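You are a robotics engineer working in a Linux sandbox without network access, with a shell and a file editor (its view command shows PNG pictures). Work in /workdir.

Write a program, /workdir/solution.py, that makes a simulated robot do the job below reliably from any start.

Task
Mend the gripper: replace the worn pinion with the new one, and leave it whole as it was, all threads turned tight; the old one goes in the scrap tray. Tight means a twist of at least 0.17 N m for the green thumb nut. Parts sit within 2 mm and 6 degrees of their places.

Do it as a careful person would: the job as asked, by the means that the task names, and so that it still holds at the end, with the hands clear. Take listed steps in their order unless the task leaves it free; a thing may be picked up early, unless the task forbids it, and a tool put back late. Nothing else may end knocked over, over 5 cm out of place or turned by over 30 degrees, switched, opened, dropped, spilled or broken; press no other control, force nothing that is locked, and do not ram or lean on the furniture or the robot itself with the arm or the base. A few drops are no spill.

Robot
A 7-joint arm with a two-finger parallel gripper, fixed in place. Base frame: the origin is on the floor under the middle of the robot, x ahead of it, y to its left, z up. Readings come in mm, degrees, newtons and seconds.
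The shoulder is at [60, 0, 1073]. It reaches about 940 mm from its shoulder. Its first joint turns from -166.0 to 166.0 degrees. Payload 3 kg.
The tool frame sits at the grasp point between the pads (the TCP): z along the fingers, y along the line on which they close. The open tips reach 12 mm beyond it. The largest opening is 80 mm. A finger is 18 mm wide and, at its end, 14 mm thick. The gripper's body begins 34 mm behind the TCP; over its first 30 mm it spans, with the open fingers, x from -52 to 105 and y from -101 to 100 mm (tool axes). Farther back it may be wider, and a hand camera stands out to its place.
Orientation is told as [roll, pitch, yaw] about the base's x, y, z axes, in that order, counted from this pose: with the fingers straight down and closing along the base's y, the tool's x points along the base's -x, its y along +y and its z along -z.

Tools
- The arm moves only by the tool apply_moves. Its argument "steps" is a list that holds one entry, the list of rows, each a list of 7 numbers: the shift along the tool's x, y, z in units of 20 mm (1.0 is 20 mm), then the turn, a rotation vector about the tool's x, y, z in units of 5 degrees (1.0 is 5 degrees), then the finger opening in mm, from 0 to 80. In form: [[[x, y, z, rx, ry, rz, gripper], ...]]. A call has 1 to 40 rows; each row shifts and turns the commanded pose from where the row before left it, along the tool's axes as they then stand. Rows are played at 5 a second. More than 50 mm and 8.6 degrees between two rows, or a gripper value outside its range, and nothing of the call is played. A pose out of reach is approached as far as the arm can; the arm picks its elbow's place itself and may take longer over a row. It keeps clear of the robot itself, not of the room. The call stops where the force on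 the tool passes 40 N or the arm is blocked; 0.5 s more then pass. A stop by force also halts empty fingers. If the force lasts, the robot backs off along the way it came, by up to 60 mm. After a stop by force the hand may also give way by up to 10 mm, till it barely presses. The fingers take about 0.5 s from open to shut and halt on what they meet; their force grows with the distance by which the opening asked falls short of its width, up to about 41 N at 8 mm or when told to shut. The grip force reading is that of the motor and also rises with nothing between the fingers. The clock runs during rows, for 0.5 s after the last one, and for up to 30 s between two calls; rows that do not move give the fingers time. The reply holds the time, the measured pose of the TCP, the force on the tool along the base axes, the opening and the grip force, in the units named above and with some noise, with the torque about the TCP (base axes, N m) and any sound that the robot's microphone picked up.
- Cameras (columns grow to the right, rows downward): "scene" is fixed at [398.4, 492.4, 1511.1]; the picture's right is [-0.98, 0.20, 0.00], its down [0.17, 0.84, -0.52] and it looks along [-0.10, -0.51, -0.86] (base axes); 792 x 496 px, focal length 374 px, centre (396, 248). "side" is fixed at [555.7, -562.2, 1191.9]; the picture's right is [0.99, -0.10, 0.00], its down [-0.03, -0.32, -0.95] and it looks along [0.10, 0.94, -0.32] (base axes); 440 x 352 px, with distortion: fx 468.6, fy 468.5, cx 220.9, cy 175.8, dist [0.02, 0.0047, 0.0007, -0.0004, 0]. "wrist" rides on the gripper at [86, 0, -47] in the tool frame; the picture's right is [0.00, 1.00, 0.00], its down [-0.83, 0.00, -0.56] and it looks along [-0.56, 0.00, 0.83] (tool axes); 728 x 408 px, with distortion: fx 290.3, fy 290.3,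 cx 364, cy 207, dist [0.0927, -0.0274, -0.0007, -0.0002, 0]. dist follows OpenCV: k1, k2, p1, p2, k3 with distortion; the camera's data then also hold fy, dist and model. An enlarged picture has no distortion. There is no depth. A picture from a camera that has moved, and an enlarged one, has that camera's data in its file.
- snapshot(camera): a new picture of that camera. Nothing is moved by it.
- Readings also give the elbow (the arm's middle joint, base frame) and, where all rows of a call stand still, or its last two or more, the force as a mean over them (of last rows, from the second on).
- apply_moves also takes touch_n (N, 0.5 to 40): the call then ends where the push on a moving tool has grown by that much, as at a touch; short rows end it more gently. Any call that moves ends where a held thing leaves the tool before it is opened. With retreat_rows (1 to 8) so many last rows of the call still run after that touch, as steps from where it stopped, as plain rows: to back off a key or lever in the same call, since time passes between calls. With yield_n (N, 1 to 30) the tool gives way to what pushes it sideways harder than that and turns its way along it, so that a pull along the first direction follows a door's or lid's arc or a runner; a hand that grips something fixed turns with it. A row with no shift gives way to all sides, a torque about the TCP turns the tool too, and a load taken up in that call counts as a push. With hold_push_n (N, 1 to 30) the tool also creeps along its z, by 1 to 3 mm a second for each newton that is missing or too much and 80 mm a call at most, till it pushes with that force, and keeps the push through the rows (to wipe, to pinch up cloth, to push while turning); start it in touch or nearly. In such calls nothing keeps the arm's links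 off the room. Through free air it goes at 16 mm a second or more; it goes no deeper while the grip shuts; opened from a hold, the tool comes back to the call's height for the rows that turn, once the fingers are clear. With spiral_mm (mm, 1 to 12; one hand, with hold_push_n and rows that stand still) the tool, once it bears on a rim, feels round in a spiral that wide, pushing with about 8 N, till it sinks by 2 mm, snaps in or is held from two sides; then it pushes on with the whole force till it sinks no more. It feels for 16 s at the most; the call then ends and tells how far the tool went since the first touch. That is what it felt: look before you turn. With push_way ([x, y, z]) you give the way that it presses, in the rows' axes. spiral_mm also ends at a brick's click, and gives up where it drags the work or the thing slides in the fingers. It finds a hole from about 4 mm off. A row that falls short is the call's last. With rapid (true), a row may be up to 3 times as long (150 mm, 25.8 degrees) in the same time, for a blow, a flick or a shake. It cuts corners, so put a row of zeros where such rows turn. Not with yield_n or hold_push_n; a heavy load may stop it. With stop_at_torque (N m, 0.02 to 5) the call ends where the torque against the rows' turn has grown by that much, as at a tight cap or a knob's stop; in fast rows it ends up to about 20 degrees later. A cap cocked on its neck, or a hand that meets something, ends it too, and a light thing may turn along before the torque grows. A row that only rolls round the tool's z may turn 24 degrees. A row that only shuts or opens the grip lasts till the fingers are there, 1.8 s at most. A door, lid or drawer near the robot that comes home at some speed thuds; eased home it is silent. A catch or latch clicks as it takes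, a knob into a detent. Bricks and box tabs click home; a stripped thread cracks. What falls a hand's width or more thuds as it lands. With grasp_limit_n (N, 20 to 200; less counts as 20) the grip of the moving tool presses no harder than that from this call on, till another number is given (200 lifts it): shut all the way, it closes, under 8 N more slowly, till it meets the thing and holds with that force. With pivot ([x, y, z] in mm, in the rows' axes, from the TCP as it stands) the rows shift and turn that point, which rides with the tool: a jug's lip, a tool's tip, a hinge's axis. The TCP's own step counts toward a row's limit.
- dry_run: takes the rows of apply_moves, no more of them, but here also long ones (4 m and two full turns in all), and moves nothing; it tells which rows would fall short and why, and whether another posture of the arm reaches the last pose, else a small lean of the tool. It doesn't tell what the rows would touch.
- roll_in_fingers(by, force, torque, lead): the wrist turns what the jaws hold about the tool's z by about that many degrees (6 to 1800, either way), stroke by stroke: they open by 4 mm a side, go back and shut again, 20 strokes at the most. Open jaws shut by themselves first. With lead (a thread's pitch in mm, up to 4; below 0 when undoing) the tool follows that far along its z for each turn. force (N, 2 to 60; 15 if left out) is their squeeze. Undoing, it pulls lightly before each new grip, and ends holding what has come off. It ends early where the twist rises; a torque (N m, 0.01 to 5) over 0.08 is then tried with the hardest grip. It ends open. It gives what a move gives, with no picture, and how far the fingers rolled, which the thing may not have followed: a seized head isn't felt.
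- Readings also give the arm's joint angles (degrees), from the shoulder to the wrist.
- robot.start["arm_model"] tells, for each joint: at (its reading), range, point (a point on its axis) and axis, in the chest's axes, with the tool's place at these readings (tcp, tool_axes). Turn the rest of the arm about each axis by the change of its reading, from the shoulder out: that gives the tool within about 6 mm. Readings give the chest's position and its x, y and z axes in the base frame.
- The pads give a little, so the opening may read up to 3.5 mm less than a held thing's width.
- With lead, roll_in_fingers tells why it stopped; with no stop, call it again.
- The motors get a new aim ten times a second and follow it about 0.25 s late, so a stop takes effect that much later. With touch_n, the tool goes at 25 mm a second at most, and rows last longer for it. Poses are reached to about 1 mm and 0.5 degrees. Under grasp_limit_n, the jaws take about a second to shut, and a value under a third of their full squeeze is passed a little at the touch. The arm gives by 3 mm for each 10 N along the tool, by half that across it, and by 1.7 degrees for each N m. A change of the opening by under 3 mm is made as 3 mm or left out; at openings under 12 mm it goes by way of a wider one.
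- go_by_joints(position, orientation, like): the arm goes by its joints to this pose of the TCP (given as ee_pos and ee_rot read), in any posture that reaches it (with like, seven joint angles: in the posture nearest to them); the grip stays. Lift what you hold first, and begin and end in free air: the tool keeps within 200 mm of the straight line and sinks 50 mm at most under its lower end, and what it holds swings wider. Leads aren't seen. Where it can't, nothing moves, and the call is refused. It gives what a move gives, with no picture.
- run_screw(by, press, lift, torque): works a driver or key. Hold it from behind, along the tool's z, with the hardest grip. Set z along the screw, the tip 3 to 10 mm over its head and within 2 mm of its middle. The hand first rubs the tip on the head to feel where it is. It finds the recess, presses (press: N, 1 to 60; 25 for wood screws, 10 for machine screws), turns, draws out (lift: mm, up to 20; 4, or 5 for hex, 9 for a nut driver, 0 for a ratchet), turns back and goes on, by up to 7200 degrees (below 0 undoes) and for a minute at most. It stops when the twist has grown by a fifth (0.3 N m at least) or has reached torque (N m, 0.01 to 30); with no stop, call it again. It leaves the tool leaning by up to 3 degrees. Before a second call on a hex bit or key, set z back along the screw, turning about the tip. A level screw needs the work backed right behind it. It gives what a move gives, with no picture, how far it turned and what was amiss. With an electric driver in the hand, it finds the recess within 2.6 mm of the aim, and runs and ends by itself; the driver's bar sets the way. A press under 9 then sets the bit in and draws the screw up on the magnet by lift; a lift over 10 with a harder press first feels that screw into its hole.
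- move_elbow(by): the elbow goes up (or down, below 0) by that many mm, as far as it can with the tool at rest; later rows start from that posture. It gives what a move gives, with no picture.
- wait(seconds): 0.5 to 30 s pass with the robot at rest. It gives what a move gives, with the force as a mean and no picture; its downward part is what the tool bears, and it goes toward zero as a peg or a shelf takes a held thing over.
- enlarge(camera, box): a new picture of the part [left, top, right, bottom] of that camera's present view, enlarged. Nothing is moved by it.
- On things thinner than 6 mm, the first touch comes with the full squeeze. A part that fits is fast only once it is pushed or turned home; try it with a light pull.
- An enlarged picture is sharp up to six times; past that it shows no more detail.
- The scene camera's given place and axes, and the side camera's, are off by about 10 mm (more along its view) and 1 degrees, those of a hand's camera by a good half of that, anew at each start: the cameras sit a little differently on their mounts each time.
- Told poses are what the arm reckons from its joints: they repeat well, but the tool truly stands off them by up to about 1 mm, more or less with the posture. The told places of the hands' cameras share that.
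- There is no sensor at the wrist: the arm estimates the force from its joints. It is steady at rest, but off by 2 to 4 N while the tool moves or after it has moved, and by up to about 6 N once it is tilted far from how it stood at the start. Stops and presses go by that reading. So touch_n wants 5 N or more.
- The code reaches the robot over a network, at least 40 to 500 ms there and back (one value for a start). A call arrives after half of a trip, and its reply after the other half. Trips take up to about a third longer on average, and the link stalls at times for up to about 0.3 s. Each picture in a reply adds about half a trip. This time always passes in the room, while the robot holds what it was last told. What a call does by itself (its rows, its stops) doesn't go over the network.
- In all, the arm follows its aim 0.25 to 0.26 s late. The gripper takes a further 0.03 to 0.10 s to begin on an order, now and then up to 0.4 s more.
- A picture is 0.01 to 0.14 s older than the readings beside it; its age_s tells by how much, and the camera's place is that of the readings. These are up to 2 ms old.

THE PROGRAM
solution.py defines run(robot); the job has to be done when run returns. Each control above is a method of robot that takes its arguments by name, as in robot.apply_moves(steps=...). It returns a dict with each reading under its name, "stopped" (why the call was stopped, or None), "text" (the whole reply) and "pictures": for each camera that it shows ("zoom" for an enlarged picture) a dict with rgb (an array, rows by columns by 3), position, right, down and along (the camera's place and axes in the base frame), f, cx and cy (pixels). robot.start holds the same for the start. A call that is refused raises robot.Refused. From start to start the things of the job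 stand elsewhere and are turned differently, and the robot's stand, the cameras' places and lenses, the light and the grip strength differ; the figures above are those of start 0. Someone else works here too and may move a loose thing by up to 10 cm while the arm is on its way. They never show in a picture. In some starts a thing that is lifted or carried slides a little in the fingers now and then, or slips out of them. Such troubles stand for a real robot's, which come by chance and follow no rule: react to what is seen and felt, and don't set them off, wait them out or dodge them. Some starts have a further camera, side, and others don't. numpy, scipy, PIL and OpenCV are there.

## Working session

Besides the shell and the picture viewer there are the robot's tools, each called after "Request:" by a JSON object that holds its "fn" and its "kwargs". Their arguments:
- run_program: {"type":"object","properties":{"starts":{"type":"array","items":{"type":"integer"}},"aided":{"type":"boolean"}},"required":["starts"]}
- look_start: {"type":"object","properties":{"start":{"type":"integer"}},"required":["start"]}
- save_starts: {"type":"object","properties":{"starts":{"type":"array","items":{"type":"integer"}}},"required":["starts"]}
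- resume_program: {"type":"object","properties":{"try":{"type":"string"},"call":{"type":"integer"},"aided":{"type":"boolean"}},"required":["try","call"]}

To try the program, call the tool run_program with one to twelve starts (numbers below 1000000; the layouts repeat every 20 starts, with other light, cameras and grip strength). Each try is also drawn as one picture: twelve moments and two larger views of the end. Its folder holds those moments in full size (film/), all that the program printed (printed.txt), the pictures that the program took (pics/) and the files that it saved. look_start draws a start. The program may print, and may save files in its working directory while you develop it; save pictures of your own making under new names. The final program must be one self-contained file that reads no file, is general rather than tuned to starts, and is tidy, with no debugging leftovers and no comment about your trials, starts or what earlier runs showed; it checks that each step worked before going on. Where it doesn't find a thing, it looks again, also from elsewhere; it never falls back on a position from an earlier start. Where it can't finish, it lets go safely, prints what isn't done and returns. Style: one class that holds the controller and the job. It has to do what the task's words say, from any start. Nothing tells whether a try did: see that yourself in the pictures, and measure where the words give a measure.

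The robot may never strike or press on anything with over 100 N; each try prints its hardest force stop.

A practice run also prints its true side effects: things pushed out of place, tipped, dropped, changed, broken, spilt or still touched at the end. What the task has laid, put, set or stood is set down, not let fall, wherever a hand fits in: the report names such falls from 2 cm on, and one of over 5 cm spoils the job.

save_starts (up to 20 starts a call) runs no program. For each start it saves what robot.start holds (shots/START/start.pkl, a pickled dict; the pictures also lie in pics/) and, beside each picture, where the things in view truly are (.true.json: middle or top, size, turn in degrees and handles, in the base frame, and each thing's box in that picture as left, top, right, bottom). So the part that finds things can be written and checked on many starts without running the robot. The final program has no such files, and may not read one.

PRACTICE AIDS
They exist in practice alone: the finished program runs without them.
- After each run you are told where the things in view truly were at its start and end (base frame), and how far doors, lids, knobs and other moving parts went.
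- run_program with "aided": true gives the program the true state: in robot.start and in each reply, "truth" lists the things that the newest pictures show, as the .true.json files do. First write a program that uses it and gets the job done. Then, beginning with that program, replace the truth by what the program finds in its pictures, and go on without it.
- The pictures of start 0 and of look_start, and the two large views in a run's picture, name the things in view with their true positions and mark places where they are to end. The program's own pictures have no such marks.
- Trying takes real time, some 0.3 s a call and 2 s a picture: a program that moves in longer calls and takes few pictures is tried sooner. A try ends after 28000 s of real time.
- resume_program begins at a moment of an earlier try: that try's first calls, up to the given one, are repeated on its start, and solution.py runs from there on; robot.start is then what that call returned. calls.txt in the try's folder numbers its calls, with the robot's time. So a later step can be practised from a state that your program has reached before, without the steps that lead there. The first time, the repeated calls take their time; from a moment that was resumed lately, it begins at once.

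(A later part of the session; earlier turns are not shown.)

Request:
{"fn": "run_program", "kwargs": {"starts": [0,2,6,8,13,15,16,19,28,34,35,45], "aided": true}}

```text
start 0: the program ran to its end; ended at 442 s after 232 calls; force stops 0; side effects: gr bridge is still touched; picture: runs/015_start0/film.png
truly, at the start (base frame, mm): gripper jaw middle [752.0, 327.0, 811.0], turned -45.0 degrees; gripper jaw middle [726.0, 331.0, 811.0], turned 135.0 degrees; pinion middle [619.0, 256.0, 731.0], turned 42.0 degrees; gripper bridge middle [739.0, 329.0, 810.0], turned -45.0 degrees; green thumb nut middle [705.0, 295.0, 822.0], turned -45.0 degrees; green thumb nut middle [773.0, 363.0, 822.0], turned -45.0 degrees; worn pinion middle [739.0, 329.0, 789.0], turned -45.0 degrees; scrap top [909.0, 187.0, 724.0], turned -45.0 degrees
truly, at the end (base frame, mm): gripper jaw middle [752.0, 327.0, 811.0], turned -45.0 degrees; gripper jaw middle [726.0, 331.0, 811.0], turned 135.0 degrees; pinion middle [739.0, 329.0, 789.0], turned 136.0 degrees; brass collar middle [739.0, 329.0, 804.0], turned -15.0 degrees; gripper bridge middle [739.0, 330.0, 845.0], turned -46.0 degrees; green thumb nut middle [706.0, 199.0, 726.0], turned -92.0 degrees; green thumb nut middle [671.0, 459.0, 726.0], turned 121.0 degrees; worn pinion middle [914.0, 182.0, 735.0], turned 2.0 degrees; scrap top [909.0, 188.0, 724.0], turned -45.0 degrees; scrap tray middle [909.0, 188.0, 734.0], turned -45.0 degrees; gripper leaflet middle [935.0, 566.0, 853.0], turned -61.0 degrees; USB cable connector middle [805.0, -89.0, 723.0], turned -135.0 degrees
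FAIL RuntimeError('the bridge does not go on') calls 232 t 442 cpu 19

start 2: the program ran to its end; ended at 796 s after 356 calls; force stops 0; side effects: none; picture: runs/015_start2/film.png
truly, at the start (base frame, mm): gripper jaw middle [563.0, -251.0, 811.0], turned -90.0 degrees; gripper jaw middle [547.0, -229.0, 811.0], turned 90.0 degrees; pinion middle [647.0, -331.0, 731.0], turned -71.0 degrees; gripper bridge middle [555.0, -240.0, 810.0], turned -90.0 degrees; green thumb nut middle [507.0, -240.0, 822.0], turned -90.0 degrees; green thumb nut middle [603.0, -240.0, 822.0], turned -90.0 degrees; worn pinion middle [555.0, -240.0, 789.0], turned -90.0 degrees; scrap top [435.0, -198.0, 724.0], turned 36.0 degrees; USB cable connector middle [306.0, -582.0, 723.0], turned 180.0 degrees; USB cable connector middle [365.0, -631.0, 723.0], turned 0.0 degrees; USB cable middle [360.0, -640.0, 722.0]
truly, at the end (base frame, mm): gripper jaw middle [563.0, -251.0, 811.0], turned -90.0 degrees; gripper jaw middle [547.0, -229.0, 811.0], turned 90.0 degrees; pinion middle [555.0, -240.0, 789.0], turned -90.0 degrees; gripper bridge middle [555.0, -241.0, 810.0], turned -90.0 degrees; green thumb nut middle [507.0, -240.0, 822.0], turned -13.0 degrees; green thumb nut middle [603.0, -240.0, 822.0], turned -61.0 degrees; worn pinion middle [432.0, -200.0, 735.0], turned 152.0 degrees; scrap top [435.0, -198.0, 724.0], turned 36.0 degrees; scrap tray middle [435.0, -198.0, 734.0], turned 36.0 degrees
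END calls 356 t 796 cpu 24

start 6: the program ran to its end; ended at 737 s after 358 calls; force stops 0; side effects: none; picture: runs/015_start6/film.png
truly, at the start (base frame, mm): gripper jaw middle [575.0, 433.0, 811.0], turned -45.0 degrees; gripper jaw middle [549.0, 437.0, 811.0], turned 135.0 degrees; pinion middle [316.0, 413.0, 731.0], turned 52.0 degrees; gripper bridge middle [562.0, 435.0, 810.0], turned -45.0 degrees; green thumb nut middle [528.0, 401.0, 822.0], turned -45.0 degrees; green thumb nut middle [596.0, 469.0, 822.0], turned -45.0 degrees; worn pinion middle [562.0, 435.0, 789.0], turned -45.0 degrees; scrap top [666.0, 356.0, 724.0], turned 136.0 degrees
truly, at the end (base frame, mm): gripper jaw middle [575.0, 433.0, 811.0], turned -45.0 degrees; gripper jaw middle [549.0, 437.0, 811.0], turned 135.0 degrees; pinion middle [562.0, 435.0, 789.0], turned 135.0 degrees; gripper bridge middle [562.0, 435.0, 810.0], turned -45.0 degrees; green thumb nut middle [528.0, 401.0, 822.0], turned -11.0 degrees; green thumb nut middle [596.0, 469.0, 822.0], turned -16.0 degrees; worn pinion middle [669.0, 352.0, 735.0], turned 0.0 degrees; scrap top [666.0, 356.0, 724.0], turned 136.0 degrees; scrap tray middle [666.0, 356.0, 734.0], turned 136.0 degrees; gripper leaflet middle [776.0, 481.0, 853.0], turned -45.0 degrees
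END calls 358 t 737 cpu 20

start 8: the program ran to its end; ended at 429 s after 217 calls; force stops 0; side effects: none; picture: runs/015_start8/film.png
truly, at the start (base frame, mm): gripper jaw middle [611.0, 256.0, 811.0], turned -45.0 degrees; gripper jaw middle [584.0, 261.0, 811.0], turned 135.0 degrees; pinion middle [379.0, 297.0, 731.0], turned 8.0 degrees; gripper bridge middle [597.0, 258.0, 810.0], turned -45.0 degrees; green thumb nut middle [564.0, 224.0, 822.0], turned -45.0 degrees; green thumb nut middle [631.0, 292.0, 822.0], turned -45.0 degrees; worn pinion middle [597.0, 258.0, 789.0], turned -45.0 degrees; scrap top [521.0, 178.0, 727.0], turned -162.0 degrees
truly, at the end (base frame, mm): gripper jaw middle [611.0, 256.0, 811.0], turned -45.0 degrees; gripper jaw middle [584.0, 261.0, 811.0], turned 135.0 degrees; pinion middle [597.0, 258.0, 789.0], turned 109.0 degrees; brass collar middle [597.0, 258.0, 804.0], turned -45.0 degrees; gripper bridge middle [793.0, 68.0, 740.0], turned -42.0 degrees; green thumb nut middle [643.0, 117.0, 726.0], turned -67.0 degrees; green thumb nut middle [745.0, 242.0, 726.0], turned 10.0 degrees; worn pinion middle [507.0, 173.0, 737.0], turned -88.0 degrees; scrap top [521.0, 178.0, 727.0], turned -162.0 degrees; USB cable connector middle [740.0, -152.0, 723.0], turned 45.0 degrees; USB cable middle [743.0, -162.0, 722.0]; ream of paper middle [1025.0, -7.0, 746.0], turned -145.0 degrees; USB cable connector middle [664.0, -159.0, 723.0], turned -135.0 degrees; scrap tray middle [521.0, 177.0, 737.0], turned -162.0 degrees; gripper leaflet middle [730.0, 461.0, 853.0], turned -25.0 degrees
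FAIL error("OpenCV(4.12.0) /io/opencv/modules/imgproc/src/imgwarp.cpp:1713: error: (-215:Assertion failed) dst.cols < SHRT_MAX && dst.rows < SHRT_MAX && sr calls 217 t 429 cpu 23

start 13: the program ran to its end; ended at 307 s after 124 calls; force stops 0; side effects: none; picture: runs/015_start13/film.png
truly, at the start (base frame, mm): gripper jaw middle [646.0, 362.0, 811.0], turned -45.0 degrees; gripper jaw middle [620.0, 367.0, 811.0], turned 135.0 degrees; pinion middle [536.0, 390.0, 731.0], turned -163.0 degrees; brass collar middle [633.0, 364.0, 804.0], turned -45.0 degrees; gripper bridge middle [633.0, 364.0, 810.0], turned -45.0 degrees; green thumb nut middle [599.0, 330.0, 822.0], turned -45.0 degrees; green thumb nut middle [667.0, 398.0, 822.0], turned -45.0 degrees; worn pinion middle [633.0, 364.0, 789.0], turned -45.0 degrees; scrap top [803.0, 223.0, 724.0], turned -45.0 degrees
truly, at the end (base frame, mm): gripper jaw middle [646.0, 362.0, 811.0], turned -45.0 degrees; gripper jaw middle [620.0, 367.0, 811.0], turned 135.0 degrees; pinion middle [536.0, 390.0, 731.0], turned -163.0 degrees; brass collar middle [633.0, 364.0, 804.0], turned -45.0 degrees; gripper bridge middle [645.0, 206.0, 740.0], turned -42.0 degrees; green thumb nut middle [543.0, 268.0, 726.0], turned -147.0 degrees; green thumb nut middle [542.0, 516.0, 726.0], turned -130.0 degrees; worn pinion middle [633.0, 364.0, 789.0], turned -45.0 degrees; scrap top [803.0, 223.0, 724.0], turned -45.0 degrees; gripper leaflet middle [721.0, 566.0, 853.0], turned -42.0 degrees
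FAIL InterruptedError('the bridge slipped out of the fingers') calls 124 t 306 cpu 10

start 15: the program ran to its end; ended at 696 s after 351 calls; force stops 0; side effects: none; picture: runs/015_start15/film.png
truly, at the start (base frame, mm): gripper jaw middle [575.0, 291.0, 811.0], turned -45.0 degrees; gripper jaw middle [549.0, 296.0, 811.0], turned 135.0 degrees; pinion middle [455.0, 175.0, 731.0], turned 8.0 degrees; gripper bridge middle [562.0, 293.0, 810.0], turned -45.0 degrees; green thumb nut middle [528.0, 260.0, 822.0], turned -45.0 degrees; green thumb nut middle [596.0, 327.0, 822.0], turned -45.0 degrees; worn pinion middle [562.0, 293.0, 789.0], turned -45.0 degrees; scrap top [651.0, 350.0, 724.0], turned 149.0 degrees
truly, at the end (base frame, mm): gripper jaw middle [575.0, 291.0, 811.0], turned -45.0 degrees; gripper jaw middle [549.0, 296.0, 811.0], turned 135.0 degrees; pinion middle [562.0, 294.0, 789.0], turned 108.0 degrees; gripper bridge middle [562.0, 293.0, 810.0], turned -45.0 degrees; green thumb nut middle [528.0, 260.0, 822.0], turned -30.0 degrees; green thumb nut middle [596.0, 327.0, 822.0], turned -19.0 degrees; worn pinion middle [666.0, 352.0, 735.0], turned -110.0 degrees; scrap top [652.0, 350.0, 724.0], turned 149.0 degrees; scrap tray middle [652.0, 350.0, 734.0], turned 149.0 degrees; gripper leaflet middle [698.0, 549.0, 853.0], turned -48.0 degrees
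END calls 351 t 696 cpu 42

start 16: the program ran to its end; ended at 760 s after 375 calls; force stops 0; side effects: none; picture: runs/015_start16/film.png
truly, at the start (base frame, mm): gripper jaw middle [575.0, 291.0, 811.0], turned -45.0 degrees; gripper jaw middle [549.0, 296.0, 811.0], turned 135.0 degrees; pinion middle [479.0, 323.0, 731.0], turned -115.0 degrees; brass collar middle [562.0, 294.0, 804.0], turned -45.0 degrees; gripper bridge middle [562.0, 294.0, 810.0], turned -45.0 degrees; green thumb nut middle [528.0, 260.0, 822.0], turned -45.0 degrees; green thumb nut middle [596.0, 328.0, 822.0], turned -45.0 degrees; worn pinion middle [562.0, 294.0, 789.0], turned -45.0 degrees; scrap top [732.0, 152.0, 724.0], turned -45.0 degrees
truly, at the end (base frame, mm): gripper jaw middle [575.0, 291.0, 811.0], turned -45.0 degrees; gripper jaw middle [549.0, 296.0, 811.0], turned 135.0 degrees; pinion middle [562.0, 294.0, 789.0], turned 6.0 degrees; brass collar middle [562.0, 294.0, 804.0], turned -56.0 degrees; gripper bridge middle [562.0, 294.0, 810.0], turned -45.0 degrees; green thumb nut middle [528.0, 260.0, 822.0], turned -13.0 degrees; green thumb nut middle [596.0, 328.0, 822.0], turned -47.0 degrees; worn pinion middle [745.0, 142.0, 735.0], turned -48.0 degrees; scrap top [732.0, 152.0, 724.0], turned -45.0 degrees; scrap tray middle [732.0, 152.0, 734.0], turned -45.0 degrees; gripper leaflet middle [733.0, 535.0, 853.0], turned -44.0 degrees
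END calls 375 t 760 cpu 28

start 19: the program ran to its end; ended at 406 s after 226 calls; force stops 0; side effects: none; picture: runs/015_start19/film.png
truly, at the start (base frame, mm): gripper jaw middle [646.0, 433.0, 811.0], turned -45.0 degrees; gripper jaw middle [620.0, 437.0, 811.0], turned 135.0 degrees; pinion middle [524.0, 626.0, 731.0], turned -91.0 degrees; gripper bridge middle [633.0, 435.0, 810.0], turned -45.0 degrees; green thumb nut middle [599.0, 401.0, 822.0], turned -45.0 degrees; green thumb nut middle [667.0, 469.0, 822.0], turned -45.0 degrees; worn pinion middle [633.0, 435.0, 789.0], turned -45.0 degrees; scrap top [803.0, 293.0, 724.0], turned -45.0 degrees
truly, at the end (base frame, mm): gripper jaw middle [646.0, 433.0, 811.0], turned -45.0 degrees; gripper jaw middle [620.0, 437.0, 811.0], turned 135.0 degrees; pinion middle [633.0, 435.0, 789.0], turned -174.0 degrees; brass collar middle [633.0, 358.0, 724.0], turned -71.0 degrees; gripper bridge middle [452.0, 475.0, 740.0], turned -53.0 degrees; green thumb nut middle [543.0, 339.0, 726.0], turned -148.0 degrees; green thumb nut middle [554.0, 553.0, 726.0], turned 132.0 degrees; worn pinion middle [812.0, 288.0, 735.0], turned -58.0 degrees; scrap top [803.0, 294.0, 724.0], turned -45.0 degrees
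FAIL InterruptedError('the collar slipped out of the fingers') calls 226 t 406 cpu 21

start 28: the program ran to its end; ended at 686 s after 343 calls; force stops 0; side effects: none; picture: runs/015_start28/film.png
truly, at the start (base frame, mm): gripper jaw middle [611.0, 256.0, 811.0], turned -45.0 degrees; gripper jaw middle [584.0, 261.0, 811.0], turned 135.0 degrees; pinion middle [379.0, 297.0, 731.0], turned 8.0 degrees; brass collar middle [597.0, 258.0, 804.0], turned -45.0 degrees; gripper bridge middle [597.0, 258.0, 810.0], turned -45.0 degrees; green thumb nut middle [564.0, 224.0, 822.0], turned -45.0 degrees; green thumb nut middle [631.0, 292.0, 822.0], turned -45.0 degrees; worn pinion middle [597.0, 258.0, 789.0], turned -45.0 degrees; scrap top [521.0, 178.0, 727.0], turned -162.0 degrees; USB cable connector middle [664.0, -159.0, 723.0], turned -135.0 degrees; USB cable connector middle [740.0, -152.0, 723.0], turned 45.0 degrees; USB cable middle [743.0, -162.0, 722.0]
truly, at the end (base frame, mm): gripper jaw middle [611.0, 256.0, 811.0], turned -45.0 degrees; gripper jaw middle [584.0, 261.0, 811.0], turned 135.0 degrees; pinion middle [598.0, 258.0, 789.0], turned 109.0 degrees; brass collar middle [598.0, 258.0, 804.0], turned -45.0 degrees; gripper bridge middle [598.0, 258.0, 810.0], turned -46.0 degrees; green thumb nut middle [564.0, 224.0, 822.0], turned 12.0 degrees; green thumb nut middle [631.0, 292.0, 822.0], turned -16.0 degrees; worn pinion middle [521.0, 180.0, 738.0], turned -109.0 degrees; scrap top [521.0, 178.0, 727.0], turned -162.0 degrees; scrap tray middle [520.0, 177.0, 737.0], turned -162.0 degrees; gripper leaflet middle [730.0, 461.0, 853.0], turned -25.0 degrees
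END calls 343 t 686 cpu 23

start 34: the program ran to its end; ended at 426 s after 229 calls; force stops 0; side effects: gr bridge is still touched; picture: runs/015_start34/film.png
truly, at the start (base frame, mm): gripper jaw middle [646.0, 362.0, 811.0], turned -45.0 degrees; gripper jaw middle [620.0, 367.0, 811.0], turned 135.0 degrees; pinion middle [512.0, 305.0, 731.0], turned 157.0 degrees; gripper bridge middle [633.0, 364.0, 810.0], turned -45.0 degrees; green thumb nut middle [599.0, 330.0, 822.0], turned -45.0 degrees; green thumb nut middle [667.0, 398.0, 822.0], turned -45.0 degrees; worn pinion middle [633.0, 364.0, 789.0], turned -45.0 degrees; scrap top [803.0, 223.0, 724.0], turned -45.0 degrees; USB cable connector middle [699.0, -53.0, 723.0], turned -135.0 degrees; USB cable connector middle [775.0, -46.0, 723.0], turned 45.0 degrees; USB cable middle [778.0, -56.0, 722.0]
truly, at the end (base frame, mm): gripper jaw middle [646.0, 362.0, 811.0], turned -45.0 degrees; gripper jaw middle [620.0, 367.0, 811.0], turned 135.0 degrees; pinion middle [633.0, 364.0, 789.0], turned -95.0 degrees; brass collar middle [633.0, 364.0, 804.0], turned 56.0 degrees; gripper bridge middle [631.0, 364.0, 843.0], turned -45.0 degrees; green thumb nut middle [566.0, 245.0, 726.0], turned -122.0 degrees; green thumb nut middle [520.0, 448.0, 726.0], turned 127.0 degrees; worn pinion middle [816.0, 213.0, 735.0], turned -44.0 degrees; scrap top [803.0, 223.0, 724.0], turned -45.0 degrees; gripper leaflet middle [830.0, 489.0, 853.0], turned -33.0 degrees; scrap tray middle [803.0, 223.0, 734.0], turned -45.0 degrees
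FAIL RuntimeError('the bridge does not go on') calls 229 t 426 cpu 18

start 35: the program ran to its end; ended at 267 s after 124 calls; force stops 0; side effects: none; picture: runs/015_start35/film.png
truly, at the start (base frame, mm): gripper jaw middle [575.0, 291.0, 811.0], turned -45.0 degrees; gripper jaw middle [549.0, 296.0, 811.0], turned 135.0 degrees; pinion middle [455.0, 175.0, 731.0], turned 8.0 degrees; brass collar middle [562.0, 293.0, 804.0], turned -45.0 degrees; gripper bridge middle [562.0, 293.0, 810.0], turned -45.0 degrees; green thumb nut middle [528.0, 260.0, 822.0], turned -45.0 degrees; green thumb nut middle [596.0, 327.0, 822.0], turned -45.0 degrees; worn pinion middle [562.0, 293.0, 789.0], turned -45.0 degrees; scrap top [651.0, 350.0, 724.0], turned 149.0 degrees
truly, at the end (base frame, mm): gripper jaw middle [575.0, 291.0, 811.0], turned -45.0 degrees; gripper jaw middle [547.0, 297.0, 811.0], turned 135.0 degrees; pinion middle [455.0, 175.0, 731.0], turned 8.0 degrees; brass collar middle [562.0, 294.0, 804.0], turned -49.0 degrees; gripper bridge middle [547.0, 309.0, 806.0], turned 136.0 degrees; green thumb nut middle [438.0, 254.0, 726.0], turned 180.0 degrees; green thumb nut middle [574.0, 459.0, 726.0], turned -154.0 degrees; worn pinion middle [562.0, 294.0, 789.0], turned -49.0 degrees; scrap top [651.0, 350.0, 724.0], turned 149.0 degrees; gripper leaflet middle [698.0, 549.0, 853.0], turned -48.0 degrees; scrap tray middle [651.0, 350.0, 734.0], turned 149.0 degrees
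FAIL InterruptedError('the bridge slipped out of the fingers') calls 124 t 266 cpu 10

start 45: the program ran to its end; ended at 485 s after 236 calls; force stops 0; side effects: none; picture: runs/015_start45/film.png
truly, at the start (base frame, mm): gripper jaw middle [611.0, 397.0, 811.0], turned -45.0 degrees; gripper jaw middle [584.0, 402.0, 811.0], turned 135.0 degrees; pinion middle [610.0, 190.0, 731.0], turned 158.0 degrees; brass collar middle [597.0, 400.0, 804.0], turned -45.0 degrees; gripper bridge middle [597.0, 400.0, 810.0], turned -45.0 degrees; green thumb nut middle [563.0, 366.0, 822.0], turned -45.0 degrees; green thumb nut middle [631.0, 434.0, 822.0], turned -45.0 degrees; worn pinion middle [597.0, 400.0, 789.0], turned -45.0 degrees; scrap top [767.0, 258.0, 724.0], turned -45.0 degrees
truly, at the end (base frame, mm): gripper jaw middle [611.0, 397.0, 811.0], turned -45.0 degrees; gripper jaw middle [584.0, 402.0, 811.0], turned 135.0 degrees; pinion middle [597.0, 400.0, 789.0], turned -122.0 degrees; brass collar middle [598.0, 400.0, 804.0], turned -45.0 degrees; gripper bridge middle [598.0, 400.0, 810.0], turned -45.0 degrees; green thumb nut middle [532.0, 331.0, 726.0], turned -73.0 degrees; green thumb nut middle [472.0, 473.0, 726.0], turned 124.0 degrees; worn pinion middle [776.0, 252.0, 735.0], turned -37.0 degrees; scrap top [767.0, 258.0, 724.0], turned -45.0 degrees; gripper leaflet middle [700.0, 566.0, 853.0], turned -40.0 degrees
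FAIL InterruptedError('the near nut slipped out of the fingers') calls 236 t 484 cpu 19
```

```bash
cd /workdir; for s in 13 19 35 45; do echo "--- $s"; grep -B7 -m1 "^Traceback" runs/015_start$s/log.txt | cut -c1-150 | grep -v Traceback; tail -1 runs/015_start$s/log.txt | cut -c1-330; done; for s in 0 34; do echo "--- $s"; sed -n '/== fit bridge/,$p' runs/015_start$s/log.txt | grep -v "^#.*travel" | head -26 | cut -c1-165; done
```

```text
--- 13
#112 282s feel<reach_in [0.1 0.1 116.1] [0.1 0.3 135.1] F[-0.5 0.2 1.5] Mz0.07 w32.5 g0 
#113 284s feel<reach_in [-0.1 0.0 109.6] [0.1 0.2 135.1] F[-0.5 0.9 0.5] Mz0.1 w32.5 g0 
#114 286s grip<take [0.1 0.1 110.6] [0.1 0.2 135.1] F[-0.4 0.9 1.0] Mz0.07 w20.5 g39 
#115 289s feel<lift_off [0.1 -0.2 136.4] [0.1 0.2 135.1] F[-0.4 2.0 -0.4] Mz-0.03 w20.5 g38 
== lay_aside 
#116 291s travel<put_down [0.6 -0.2 179.3] [0.1 0.2 135.1] F[0.5 1.3 -0.3] Mz0.11 w20.5 g39 
#117 293s travel<put_down [-115.9 -132.7 178.9] [-0.2 0.0 138.0] F[-0.3 1.5 -0.2] Mz0.16 w0.0 g30 heard: thud stopped in row 6: the held thing left th
   TRUTH jaw 7.7 -10.4 90.6 y-0 t0; jaw -7.1 11.6 90.6 y180 t0; pinion -50.2 87.3 10.6 y-118 t0; collar -0.1 0.2 83.6 y-0 t0; bridge -103.4 -119.9 19.6 y3 t0; nut -131.6 -3.9 5.6 y-102 t0; nut 43.2 172.0 5.6 y-85 t0; pinion -0.1 0.2 68.6 y-0 t0
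--- 19
#215 391s feel<pick [-99.4 -100.7 13.9] [0.1 0.0 57.3] F[1.5 1.7 0.0] Mz0.08 w32.8 g0 
#216 look pick<fit
   match pick v216 at[-98.57 -100.43 9.00] d[0.60 -0.15 0.00] yaw 71.9 score 0.38 col 0.97 err[0.8 -0.2 0.7] tilt0
#217 392s grip<take [-99.4 -100.7 13.9] [0.1 0.0 57.3] F[1.5 1.6 0.0] Mz0.08 w19.2 g41 
== thread_on 
#218 394s travel<thread_on [-99.8 -100.2 152.3] [0.2 0.0 57.3] F[1.8 0.9 0.7] Mz0.02 w19.2 g40 
#219 396s travel<thread_on [-41.0 -42.5 152.5] [0.0 0.0 102.6] F[1.4 0.5 -1.0] Mz0.02 w0.0 g31 heard: thud stopped in row 6: the held thing left the t
   TRUTH jaw 7.4 -10.4 90.8 y0 t0; jaw -8.2 10.8 90.8 y-180 t0; pinion -0.4 0.2 68.8 y-129 t0; collar -54.8 -54.2 3.8 y-26 t0; bridge -100.1 156.5 19.8 y-8 t0; nut -131.9 -4.0 5.8 y-103 t0; nut 27.2 139.6 5.8 y177 t0; pinion 22.3 -230.3 14.8 y-13 t0
--- 35
#112 247s travel<reach_in [0.0 -0.3 139.6] [-0.2 -0.1 135.0] F[0.4 0.3 -0.7] Mz0.06 w32.5 g0 
#113 249s feel<reach_in [0.2 -0.2 115.2] [-0.2 -0.1 135.0] F[0.3 -0.3 0.6] Mz0.18 w32.5 g0 
#114 250s feel<reach_in [0.0 -0.3 109.7] [-0.2 -0.1 135.0] F[-0.2 1.0 -1.3] Mz0.1 w32.5 g0 
#115 251s grip<take [-0.1 -0.2 109.4] [-0.2 -0.1 135.0] F[-0.6 0.9 -1.2] Mz0.18 w20.8 g38 
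#116 254s feel<lift_off [0.2 -0.5 135.6] [-0.2 -0.1 135.0] F[1.1 0.3 -2.8] Mz0.03 w20.8 g38 
== lay_aside 
#117 255s travel<put_down [-0.1 -0.1 177.0] [-0.2 -0.1 135.0] F[0.2 0.9 -1.3] Mz0.0 w0.0 g30 stopped in row 3: the held thing left the tool; the comma
   TRUTH jaw 6.9 -11.0 90.8 y0 t0; jaw -8.7 13.1 90.8 y-180 t0; pinion -160.0 -8.2 10.8 y53 t0; collar -0.2 0.3 83.8 y-4 t0; bridge -0.2 21.6 85.8 y-179 t143; nut -116.2 59.7 5.8 y-135 t0; nut 124.9 108.6 5.8 y-109 t0; pinion -0.2 0.3 68.8 y-4 t0; tray 102.3 -23.0 13.8 y-166 t0
--- 45
#224 465s feel<pick [-131.5 -3.9 14.4] [-0.1 0.1 44.3] F[-0.8 -1.9 0.3] Mz-0.1 w36.7 g0 
#225 look pick<screw_on
   match pick v225 at[-130.69 -3.72 13.00] d[1.17 0.02 0.00] yaw -166.2 score 0.43 col 1.00 err[0.9 0.7 1.0] tilt0
#226 466s grip<take [-131.5 -3.9 14.5] [-0.1 0.1 44.3] F[-0.7 -1.9 0.3] Mz-0.1 w22.4 g41 
== thread_on 
#227 468s travel<thread_on [-131.1 -3.8 138.0] [-0.1 0.1 44.3] F[0.8 -1.7 -1.3] Mz-0.08 w22.4 g41 
#228 471s travel<thread_on [-89.9 -1.8 137.6] [0.1 0.1 133.3] F[-0.1 -2.1 -0.2] Mz-0.15 w0.0 g32 heard: thud stopped in row 12: the held thing left th
   TRUTH jaw 7.7 -12.2 90.5 y0 t0; jaw -7.8 10.5 90.5 y-180 t0; pinion -0.0 -0.1 68.5 y-77 t0; collar 0.7 -0.9 83.5 y0 t0; bridge 0.7 -0.9 89.5 y0 t0; nut -94.8 -3.0 5.5 y-28 t0; nut -36.8 139.9 5.5 y169 t0; pinion 21.9 -231.4 14.5 y8 t0
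--- 0
== fit bridge
== pick bridge
== locate bridge
#204 look look_down<inspect
   match inspect v204 at[-83.12 172.08 40.00] d[0.10 -0.30 0.00] yaw 3.1 score 0.54 col 0.83 err[0.4 -1.1 0.1] tilt0 yawerr 0.1
== grasp_pose bridge
   grasp_pose -> [559.04 391.54 760.1 0. 0. 138.12]
#206 404s feel<pick [-82.5 172.3 48.1] [0.0 -0.1 138.1] F[0.4 -1.4 0.6] Mz0.16 w35.0 g0 
#207 406s feel<pick [-82.8 172.9 39.8] [0.1 -0.1 138.1] F[1.2 -1.2 0.8] Mz0.1 w35.0 g0 
#208 look pick<fit
   match pick v208 at[-83.49 172.41 40.00] d[-0.38 0.33 0.00] yaw 3.1 score 0.22 col 0.56 err[0.0 -0.7 0.1] tilt0 yawerr 0.1
#209 408s grip<take [-82.9 172.8 39.8] [0.1 -0.1 138.1] F[1.2 -1.2 0.8] Mz0.11 w20.7 g41 
== thread_on 
#213 look check_hold<thread_on
   match check_hold v213 at[-2.66 0.22 177.36] d[-2.53 -0.01 3.85] yaw -0.2 score 0.23 col 0.50 err[-2.3 -1.8 2.5] tilt0 yawerr -0.2
#214 415s thread_on<fit [2.3 1.1 143.6] [-0.2 0.1 135.1] F[0.5 -2.0 0.9] Mz0.05 w20.7 g41 
#215 416s feel<thread_on [2.4 1.0 134.8] [-0.3 0.2 135.1] F[1.0 -1.7 0.2] Mz0.1 w20.7 g41 
#216 418s feel<thread_on [2.1 1.0 127.3] [0.0 0.2 135.1] F[0.0 -1.5 2.8] Mz0.12 w20.7 g40 stopped in row 8: TOUCH
#217 420s thread_on<fit [2.1 1.3 142.3] [0.0 0.2 135.1] F[-0.6 -2.0 0.2] Mz0.04 w20.7 g42 
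#218 look check_hold<thread_on
   match check_hold v218 at[2.13 -0.29 142.01] d[1.78 0.00 -0.21] yaw -1.8 score 0.20 col 0.45 err[0.3 -1.7 0.1] tilt0 yawerr -1.7
#219 422s thread_on<fit [0.3 1.3 145.2] [0.0 0.2 137.0] F[0.1 -1.4 -1.1] Mz0.08 w20.7 g41 
#220 423s feel<thread_on [0.5 1.4 136.1] [0.0 0.2 137.0] F[0.6 -1.8 0.0] Mz0.19 w20.7 g41 
#221 426s feel<thread_on [0.6 1.3 127.4] [0.0 0.2 137.0] F[-0.3 -1.8 0.9] Mz0.16 w20.7 g41 stopped in row 10: TOUCH
#222 427s thread_on<fit [0.7 1.4 144.2] [0.0 0.2 137.0] F[0.0 -1.0 -1.3] Mz0.03 w20.7 g41 
#223 look check_hold<thread_on
--- 34
== fit bridge
== pick bridge
== locate bridge
#201 look look_down<inspect
   match inspect v201 at[-114.53 -149.12 40.00] d[0.96 -0.50 0.00] yaw 1.8 score 0.50 col 0.90 err[1.0 0.1 0.6] tilt0 yawerr -0.1
== grasp_pose bridge
   grasp_pose -> [657.65 178.82 760.6 0. 0. 136.88]
#203 385s feel<pick [-115.1 -149.1 47.7] [0.1 0.2 137.0] F[0.1 0.6 0.2] Mz0.15 w34.6 g0 
#204 386s feel<pick [-114.2 -149.2 39.1] [0.1 0.2 137.1] F[-0.8 0.2 -0.1] Mz-0.03 w34.6 g0 
#205 look pick<fit
   match pick v205 at[-114.66 -148.06 40.00] d[-0.13 1.06 0.00] yaw 1.8 score 0.21 col 0.53 err[0.9 1.2 0.6] tilt0 yawerr -0.1
#206 388s grip<take [-114.3 -149.2 39.2] [0.0 0.2 137.0] F[-0.8 0.2 -0.2] Mz-0.03 w20.5 g42 
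== thread_on 
#210 look check_hold<thread_on
   match check_hold v210 at[-0.06 0.12 173.98] d[-0.31 -0.00 1.75] yaw -1.5 score 0.24 col 0.46 err[0.8 -0.4 0.6] tilt0 yawerr -1.5
#211 394s thread_on<fit [-0.4 0.1 144.0] [-0.1 0.1 136.7] F[-1.2 -0.7 -0.7] Mz0.01 w20.5 g42 
#212 395s feel<thread_on [0.0 0.5 134.9] [-0.1 0.1 136.6] F[-0.8 -0.1 -0.2] Mz0.03 w20.5 g42 
#213 398s feel<thread_on [0.1 0.2 126.3] [-0.4 0.1 136.6] F[-0.3 -0.8 0.6] Mz0.13 w20.5 g42 stopped in row 9: TOUCH
#214 400s thread_on<fit [0.0 0.4 144.1] [0.1 0.2 136.6] F[-0.6 0.3 -1.1] Mz-0.09 w20.5 g42 
#215 look check_hold<thread_on
   match check_hold v215 at[2.29 -0.24 146.37] d[1.75 0.05 3.75] yaw 1.3 score 0.24 col 0.42 err[2.4 -0.1 3.0] tilt0 yawerr 0.3
#216 401s thread_on<fit [-1.9 -0.1 142.7] [0.1 0.2 135.6] F[0.3 0.2 -1.4] Mz-0.03 w20.5 g42 
#217 402s feel<thread_on [-1.6 0.3 133.2] [0.1 0.2 135.6] F[-0.1 -1.0 -0.2] Mz0.11 w20.5 g42 
#218 405s feel<thread_on [-1.1 -0.3 121.0] [0.1 0.2 135.6] F[1.4 0.4 -0.5] Mz-0.01 w20.5 g42 stopped in row 10: TOUCH
#219 407s thread_on<fit [-1.6 -0.1 143.7] [0.1 0.2 135.6] F[-0.6 0.0 -1.6] Mz-0.12 w20.5 g42 
#220 look check_hold<thread_on
```

```bash
cd /workdir; ls; wc -l main.py dev.py; sed -n 1,330p main.py
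```

```text
dev.py
ed.py
lay.py
lib.py
main.py
mk.sh
mont.py
off.py
old
pics
runs
shots
solution.py
start0
t1.py
v
vis.py
x1.py
  986 main.py
   81 dev.py
 1067 total
"""Replace the worn pinion of a small rack-and-pinion gripper.

Lengths are in mm, angles in degrees. The gripper under repair is called the unit. Its frame has
the origin on the table under the shaft, x along the bridge (away from the robot) and z up.
A part's frame has the origin in the middle of its top face and z along its axis.
A pose of the hand is [x, y, z, roll, lean, yaw], with the yaw not wrapped.
"""
from itertools import combinations, product
from types import SimpleNamespace as Record

import cv2
import numpy as np
from scipy.optimize import least_squares
from scipy.spatial.transform import Rotation

X, Y, Z = np.eye(3)
FINGERS_DOWN = np.diag([-1., 1., -1.])
SHOULDER = np.array([60., 0., 1073.])
WRIST_BACK, WRIST_ASIDE, WRIST_REACH = 207, 88, 716
YAW_RANGE = (-95, 185)          # of the hand, counted from the direction in which the arm points
LEANS = (0, -10, -16, -21, 10, 20, 30, 40, 48)
GIVE = .3                       # of the arm along the tool, for each newton
TIP = 11.7                      # of the fingers, beyond the TCP
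CELL, CELLS = 2, 500            # of the map, which is centred on the unit
MARGINS = (2, 4, 7, 10, 14)
STUD, PITCH, THREAD = 48, 1.0, 6.0
TIGHT = .17
TRAY_HEIGHT, TRAY_FLOOR = 28, 4

# Boxes are (x0, x1, y0, y1, z0, z1).
UNIT = [(-34, 34, -66, 66, 28, 71), (-60, 60, -16, 16, 50, 110), (-60, 60, -11, 11, 35, 60),
        (-10, 10, 42, 57, 70, 124), (-10, 10, -57, -42, 70, 124),
        (-46, 46, -26, 26, 0, 8), (-26, 26, -46, 46, 0, 8), (-37, 37, -37, 37, 0, 8), (-28, 28, -28, 28, 0, 30)]
HAND = [(-22, 22, -102, 102, -50, -34), (-33, 33, -102, 102, -105, -50), (-54, -29, -32, 32, -105, -50),
        (66, 106, -16, 16, -75, -34), (30, 90, -10, 10, -110, -62), (-48, 48, -48, 48, -150, -105),
        (-70, 70, -70, 70, -260, -150)]


def turn(yaw, lean=0., roll=0.):
    return Rotation.from_euler('xyz', [roll, lean, yaw], degrees=True).as_matrix()


def tool_axes(pose):
    return turn(*pose[:2:-1]) @ FINGERS_DOWN


def heading(vector):
    return np.degrees(np.arctan2(vector[1], vector[0]))


def wrap(angle, period=360):
    return (angle + period / 2) % period - period / 2


def at_height(pose, z):
    return np.r_[pose[:2], z, pose[3:]]


def corners(box):
    return np.array(list(product(box[:2], box[2:4], box[4:])), float)


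def skin(boxes):
    """Points all over the surfaces of these boxes."""
    points = []
    for box in boxes:
        low, high = np.array(box[::2]), np.array(box[1::2])
        grid = np.array(list(product(*(np.linspace(a, b, int((b - a) / 5) + 2) for a, b in zip(low, high)))))
        points.append(grid[((grid == low) | (grid == high)).any(1)])
    return np.vstack(points)


def fingers(opening):
    half = opening / 2
    return [(-9, 9, *sorted((side * half, side * (half + thick))), *span)
            for side in (-1, 1) for thick, span in ((14, (-6, TIP)), (24, (-34, -6)))]


def outline(points, z=0., wall=0.):
    """Edge samples of a face that lies left of the closed line: place, way into the face, wall height."""
    along = np.roll(points, -1, 0) - np.roll(points, 1, 0)
    along /= np.linalg.norm(along, axis=1)[:, None]
    ones = np.ones(len(points))
    return np.c_[points, z * ones, -along[:, 1], along[:, 0], 0 * ones, wall * ones]


def circle(radius, count, x=0.):
    angles = np.arange(count) * 2 * np.pi / count
    return np.c_[x + radius * np.cos(angles), radius * np.sin(angles)]


def washer(outer, inner):
    return np.vstack([outline(circle(outer, 40)), outline(circle(inner, 24)[::-1])])


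def teeth(z):
    flank = np.array([[11.2, -1.35], [12.3, -1.3], [13.5, -1.05], [14.8, -.72], [16, -.4]])
    tooth = outline(np.vstack([flank, flank[::-1] * [1, -1]]), z)[[1, 2, 3, 6, 7, 8]]
    return np.vstack([np.c_[tooth[:, :3] @ axes.T, tooth[:, 3:6] @ axes.T, tooth[:, 6]]
                      for axes in (turn(k * 360 / 14) for k in range(14))])


def plate():
    half = [(x, -16) for x in np.linspace(-52, 52, 21)] + [(57.7, -13.7)]
    half += [(60, y) for y in np.linspace(-8, 8, 7)] + [(57.7, 13.7)]
    lines = [np.vstack([half, -np.array(half)])] + [circle(3.5, 16, x)[::-1] for x in (-STUD, STUD)]
    return np.vstack([outline(line, -14, 6) for line in lines])


# seat: top face in the unit's frame; rise: TCP over the top face; lift: travel till it is off its
# shaft or studs; period: turn after which it looks the same (0: round).
NUT = dict(colour='green', face=np.vstack([washer(11.15, 3.5), outline(circle(11.8, 24), -.8, 8)]),
           height=13, radius=12, width=23, rise=1.5, lift=10, period=0)
BRIDGE = dict(colour='black', face=plate(), height=40, radius=62, width=21, rise=0, lift=23, period=360)
COLLAR = dict(colour='brass', face=np.vstack([washer(9.3, 4.2), outline(circle(10, 48), -.7, 7.6)]),
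              height=9, radius=10, width=19, rise=4.5, lift=13, period=0)
PINION = dict(face=np.vstack([washer(8.3, 3.3), teeth(-12)]), height=22, radius=16, width=16, rise=4.5, lift=35,
              period=360 / 14)


class Mender:
    """Controller and job. RuntimeError: a step can't be done. InterruptedError: the held part is lost."""

    def __init__(self, robot):
        self.robot, self.reply = robot, robot.start
        self.pose, self.doubt = self.measured(), 1.
        self.opening = float(np.clip(self.reply['grip_width'], 0, 80))
        self.mount = np.zeros(6)
        self.hand = skin(HAND)
        self.held = None
        self.origin = self.axes = self.yaw = self.table_colour = None
        self.free, self.blocked, self.tray = np.zeros((3, CELLS, CELLS), bool)
        self.overviews = []
        self.lens = robot.start['pictures']['wrist']
        back = tool_axes(self.pose).T
        self.eye = back @ (self.lens['position'] - self.pose[:3])
        self.eye_axes = self.told_axes(self.lens) @ back.T

        def part(name, kind, x, z, **more):
            return Record(name=name, seat=np.array([x, 0., z]), place=None, axes=None, **kind, **more)
        self.nuts = [part('near nut', NUT, -STUD, 109), part('far nut', NUT, STUD, 109)]
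        self.bridge = part('bridge', BRIDGE, 0, 110)
        self.collar = part('collar', COLLAR, 0, 89)
        self.worn = part('worn pinion', PINION, 0, 80, colour='brown')
        self.new = part('new pinion', PINION, 0, 80, colour='white')
        self.parts = [*self.nuts, self.bridge, self.collar, self.worn, self.new]

    # ---- Motion

    def measured(self):
        position, (roll, lean, yaw) = self.reply['ee_pos'], self.reply['ee_rot']
        near = heading(position - SHOULDER) - self.reply['joint angles'][6]
        return np.r_[position, roll, lean, near + wrap(yaw - near)]

    def play(self, poses, opening, **options):
        """Lead the hand through these poses, one a row, and keep track of the commanded pose.

        Returns whether the call ran to its end.
        """
        start, rows = self.pose, []
        for before, after in zip([start, *poses], poses):
            back = tool_axes(before).T
            spin = Rotation.from_matrix(back @ tool_axes(after)).as_rotvec(degrees=True)
            rows.append([*map(float, back @ (after - before)[:3] / 20), *map(float, spin / 5), float(opening)])
        self.reply = self.robot.apply_moves(steps=[rows], **options)
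        self.opening = opening
        stopped, now, way = self.reply['stopped'], self.measured(), poses[-1] - start
        short = 'out of reach' in self.reply['text']
        if short or 'hold_push_n' in options or (stopped and "row's line" not in stopped):
            self.pose, self.doubt = now, 1.
            if 'hold_push_n' in options:
                self.pose[2] -= GIVE * max(self.reply['contact_force'][2], 0)
        elif stopped:
            self.pose, self.doubt = start + way * np.clip((now - start) @ way / (way @ way), 0, 1), self.doubt + .2
        else:
            self.pose, self.doubt = poses[-1], self.doubt + .01
            if not options and self.reply['finger_force'] < 5:
                gain = self.doubt / (self.doubt + 1)
                self.pose, self.doubt = self.pose + gain * (now - self.pose), gain
        if self.held and self.reply['grip_width'] < self.held.width - 6:
            raise InterruptedError(f'the {self.held.name} slipped out of the fingers')
        if short:
            raise RuntimeError('a pose is out of reach')
        if stopped and not options:
            raise RuntimeError('the hand met something')
        return not stopped

    def move(self, pose, opening=None, step=40., **options):
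        """Go straight to a pose, by at most step mm a row. Returns whether the hand got there."""
        way = pose - self.pose
        count = int(max(np.linalg.norm(way[:3]) / step, np.linalg.norm(way[3:]) / 8)) + 1
        poses = [*np.linspace(self.pose, pose, count + 1)[1:]] + [pose] * (not options)
        opening = self.opening if opening is None else opening
        return all(self.play(poses[k:k + 40], opening, **options) for k in range(0, len(poses), 40))

    def feel(self, z, step=2., force=7):
        """Go up or down to height z, or till the hand meets something. Returns whether it got there."""
        return self.move(at_height(self.pose, z), step=step, touch_n=force)

    def grip(self, opening):
        self.play([self.pose], opening)

    def spin(self, yaw, opening, rate=23., **options):
        """Set the fingers, then turn the hand about its own axis."""
        count = int(abs(yaw - self.pose[5]) / rate) + 1
        return self.play(list(np.linspace(self.pose, np.r_[self.pose[:5], yaw], count + 1)), opening, **options)

    def travel(self, pose, opening=None, stay_high=False):
        """Go to a pose over everything in the way; with stay_high, stop where things come near."""
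        opening = self.opening if opening is None else opening
        body = self.body(max(opening, self.opening))
        heights = self.heights()[-1]
        level = max(self.lowest(on_way, body, heights) for on_way in np.linspace(self.pose, pose, 25))
        level = max(level, self.origin[2] + 45 + (self.held.height if self.held else 0))
        if level > self.pose[2] + 1:
            self.move(at_height(self.pose, level))
        self.move(at_height(pose, max(level, pose[2])), opening)
        z = max(pose[2] + 30, self.lowest(pose, body, heights)) if stay_high else pose[2]
        if self.pose[2] > z + 2:
            self.move(at_height(pose, z))

    # ---- Reach and clearance

    @staticmethod
    def reachable(pose):
        wrist = pose[:3] - WRIST_BACK * tool_axes(pose)[:, 2] - SHOULDER
        out, aside = np.hypot(*wrist[:2]), pose[5] - heading(wrist)
        slope = np.radians(pose[4]) * np.cos(np.radians(aside))
        span = np.hypot(out - WRIST_ASIDE * np.cos(slope), wrist[2] + WRIST_ASIDE * np.sin(slope))
        return 250 < span < WRIST_REACH and YAW_RANGE[0] <= aside <= YAW_RANGE[1]

    def within_reach(self, pose):
        """The pose, drawn toward the robot as far as is needed."""
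        for share in np.arange(0, .5, .01):
            nearer = pose - share * np.r_[pose[:2] - SHOULDER[:2], 0, 0, 0, 0]
            if self.reachable(nearer):
                return nearer
        return None

    def world(self, local):
        return np.asarray(local, float) @ self.axes.T + self.origin

    def local(self, points):
        return (points - self.origin) @ self.axes

    def cell(self, points):
        """Index into the map of these places."""
        index = np.clip(np.rint(self.local(points)[..., :2] / CELL).astype(int) + CELLS // 2, 0, CELLS - 1)
        return index[..., 0], index[..., 1]

    def map_places(self, height):
        steps = (np.arange(CELLS) - CELLS // 2) * CELL
        return self.world(np.stack(np.meshgrid(steps, steps, [height], indexing='ij'), -1)[:, :, 0])

    def footprint(self, points):
        """The cells under the hull of these points."""
        cells = np.zeros((CELLS, CELLS), np.uint8)
        cv2.fillConvexPoly(cells, cv2.convexHull(np.c_[self.cell(points)[::-1]].astype(np.int32)), 1)
        return cells > 0

    @staticmethod
    def box(part):
        half = min(part.radius, 16)
        return -part.radius, part.radius, -half, half, -part.height, 0

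    def relief(self, without=None):
        """Height over the table of the tray, the unit, the parts that lie about and all else.

        What hides the table is taken to rise steeply from its near edge.
        """
        rows = np.arange(CELLS)[:, None]
        depth = (rows - np.maximum.accumulate(~self.blocked * rows)) * CELL
        relief = np.float32(self.blocked * np.minimum(25 + 2 * depth, 280))
        floor = cv2.erode(np.uint8(self.tray), np.ones((7, 7))) > 0
        relief[self.tray] = np.where(floor, 0, TRAY_HEIGHT + 4)[self.tray]
        solids = [self.world(corners(box)) for box in UNIT]
        solids += [corners(self.box(part)) @ part.axes.T + part.place for part in self.parts
                   if part.place is not None and part is not without]
        for solid in solids:
            relief = np.maximum(relief, self.footprint(solid) * np.float32(solid[:, 2].max() - self.origin[2]))
        return relief

    def heights(self, without=None):
        """The relief grown by each of the margins. The bare table doesn't count."""
        relief = self.relief(without)
        grown = [cv2.dilate(relief, cv2.getStructuringElement(cv2.MORPH_ELLIPSE, (2 * (m // CELL) + 1,) * 2))
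                 for m in MARGINS]
        return [np.where(g > 0, g + m, -50) + self.origin[2] for g, m in zip(grown, MARGINS)]

    def body(self, opening):
        """Points all over the hand and what it holds, in the tool's frame."""
        if self.held is None:
            return np.vstack([self.hand, skin(fingers(opening))])
        carried = skin([self.box(self.held)]) @ self.held.hand_axes.T + self.held.hand_place
        return np.vstack([self.hand, skin(fingers(self.held.width + 12)), carried])

    def lowest(self, pose, body, heights):
        """The least height of the TCP at which the body is over these heights."""
        points = body @ tool_axes(pose).T + at_height(pose[:3], 0)
        return (heights[self.cell(points)] - points[:, 2]).max()

    def clearance(self, pose, body, heights):
        return max((m for m, h in zip(MARGINS, heights) if self.lowest(pose, body, h) <= pose[2]), default=0)

    def yaws(self, place):
        return heading(place - SHOULDER) + np.arange(YAW_RANGE[0] + 5, YAW_RANGE[1], 10)

    def best_pose(self, options, body, heights, least=MARGINS[0]):
        """Of these (cost, pose), the one in reach that is best for its cost and the room round it."""
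        best, lowest_cost = None, np.inf
        for cost, pose in sorted(options, key=lambda option: option[0]):
            if cost < lowest_cost and self.reachable(pose):
                room = self.clearance(pose, body, heights)
                cost += 3 * (MARGINS[-1] - room) + 100 * (room < MARGINS[1])
                if room >= least and cost < lowest_cost:
                    best, lowest_cost = pose, cost
        return best

    # ---- Seeing

    @staticmethod
    def told_axes(picture):
        return Rotation.from_matrix([picture[k] for k in ('right', 'down', 'along')]).as_matrix()

    def aim(self, view):
        """Set the view's camera from the told one and the measured error of its mount."""
        view.position = view.told_position + self.mount[:3] @ view.told_axes
        view.axes = Rotation.from_rotvec(self.mount[3:], degrees=True).as_matrix().T @ view.told_axes
        return view
```

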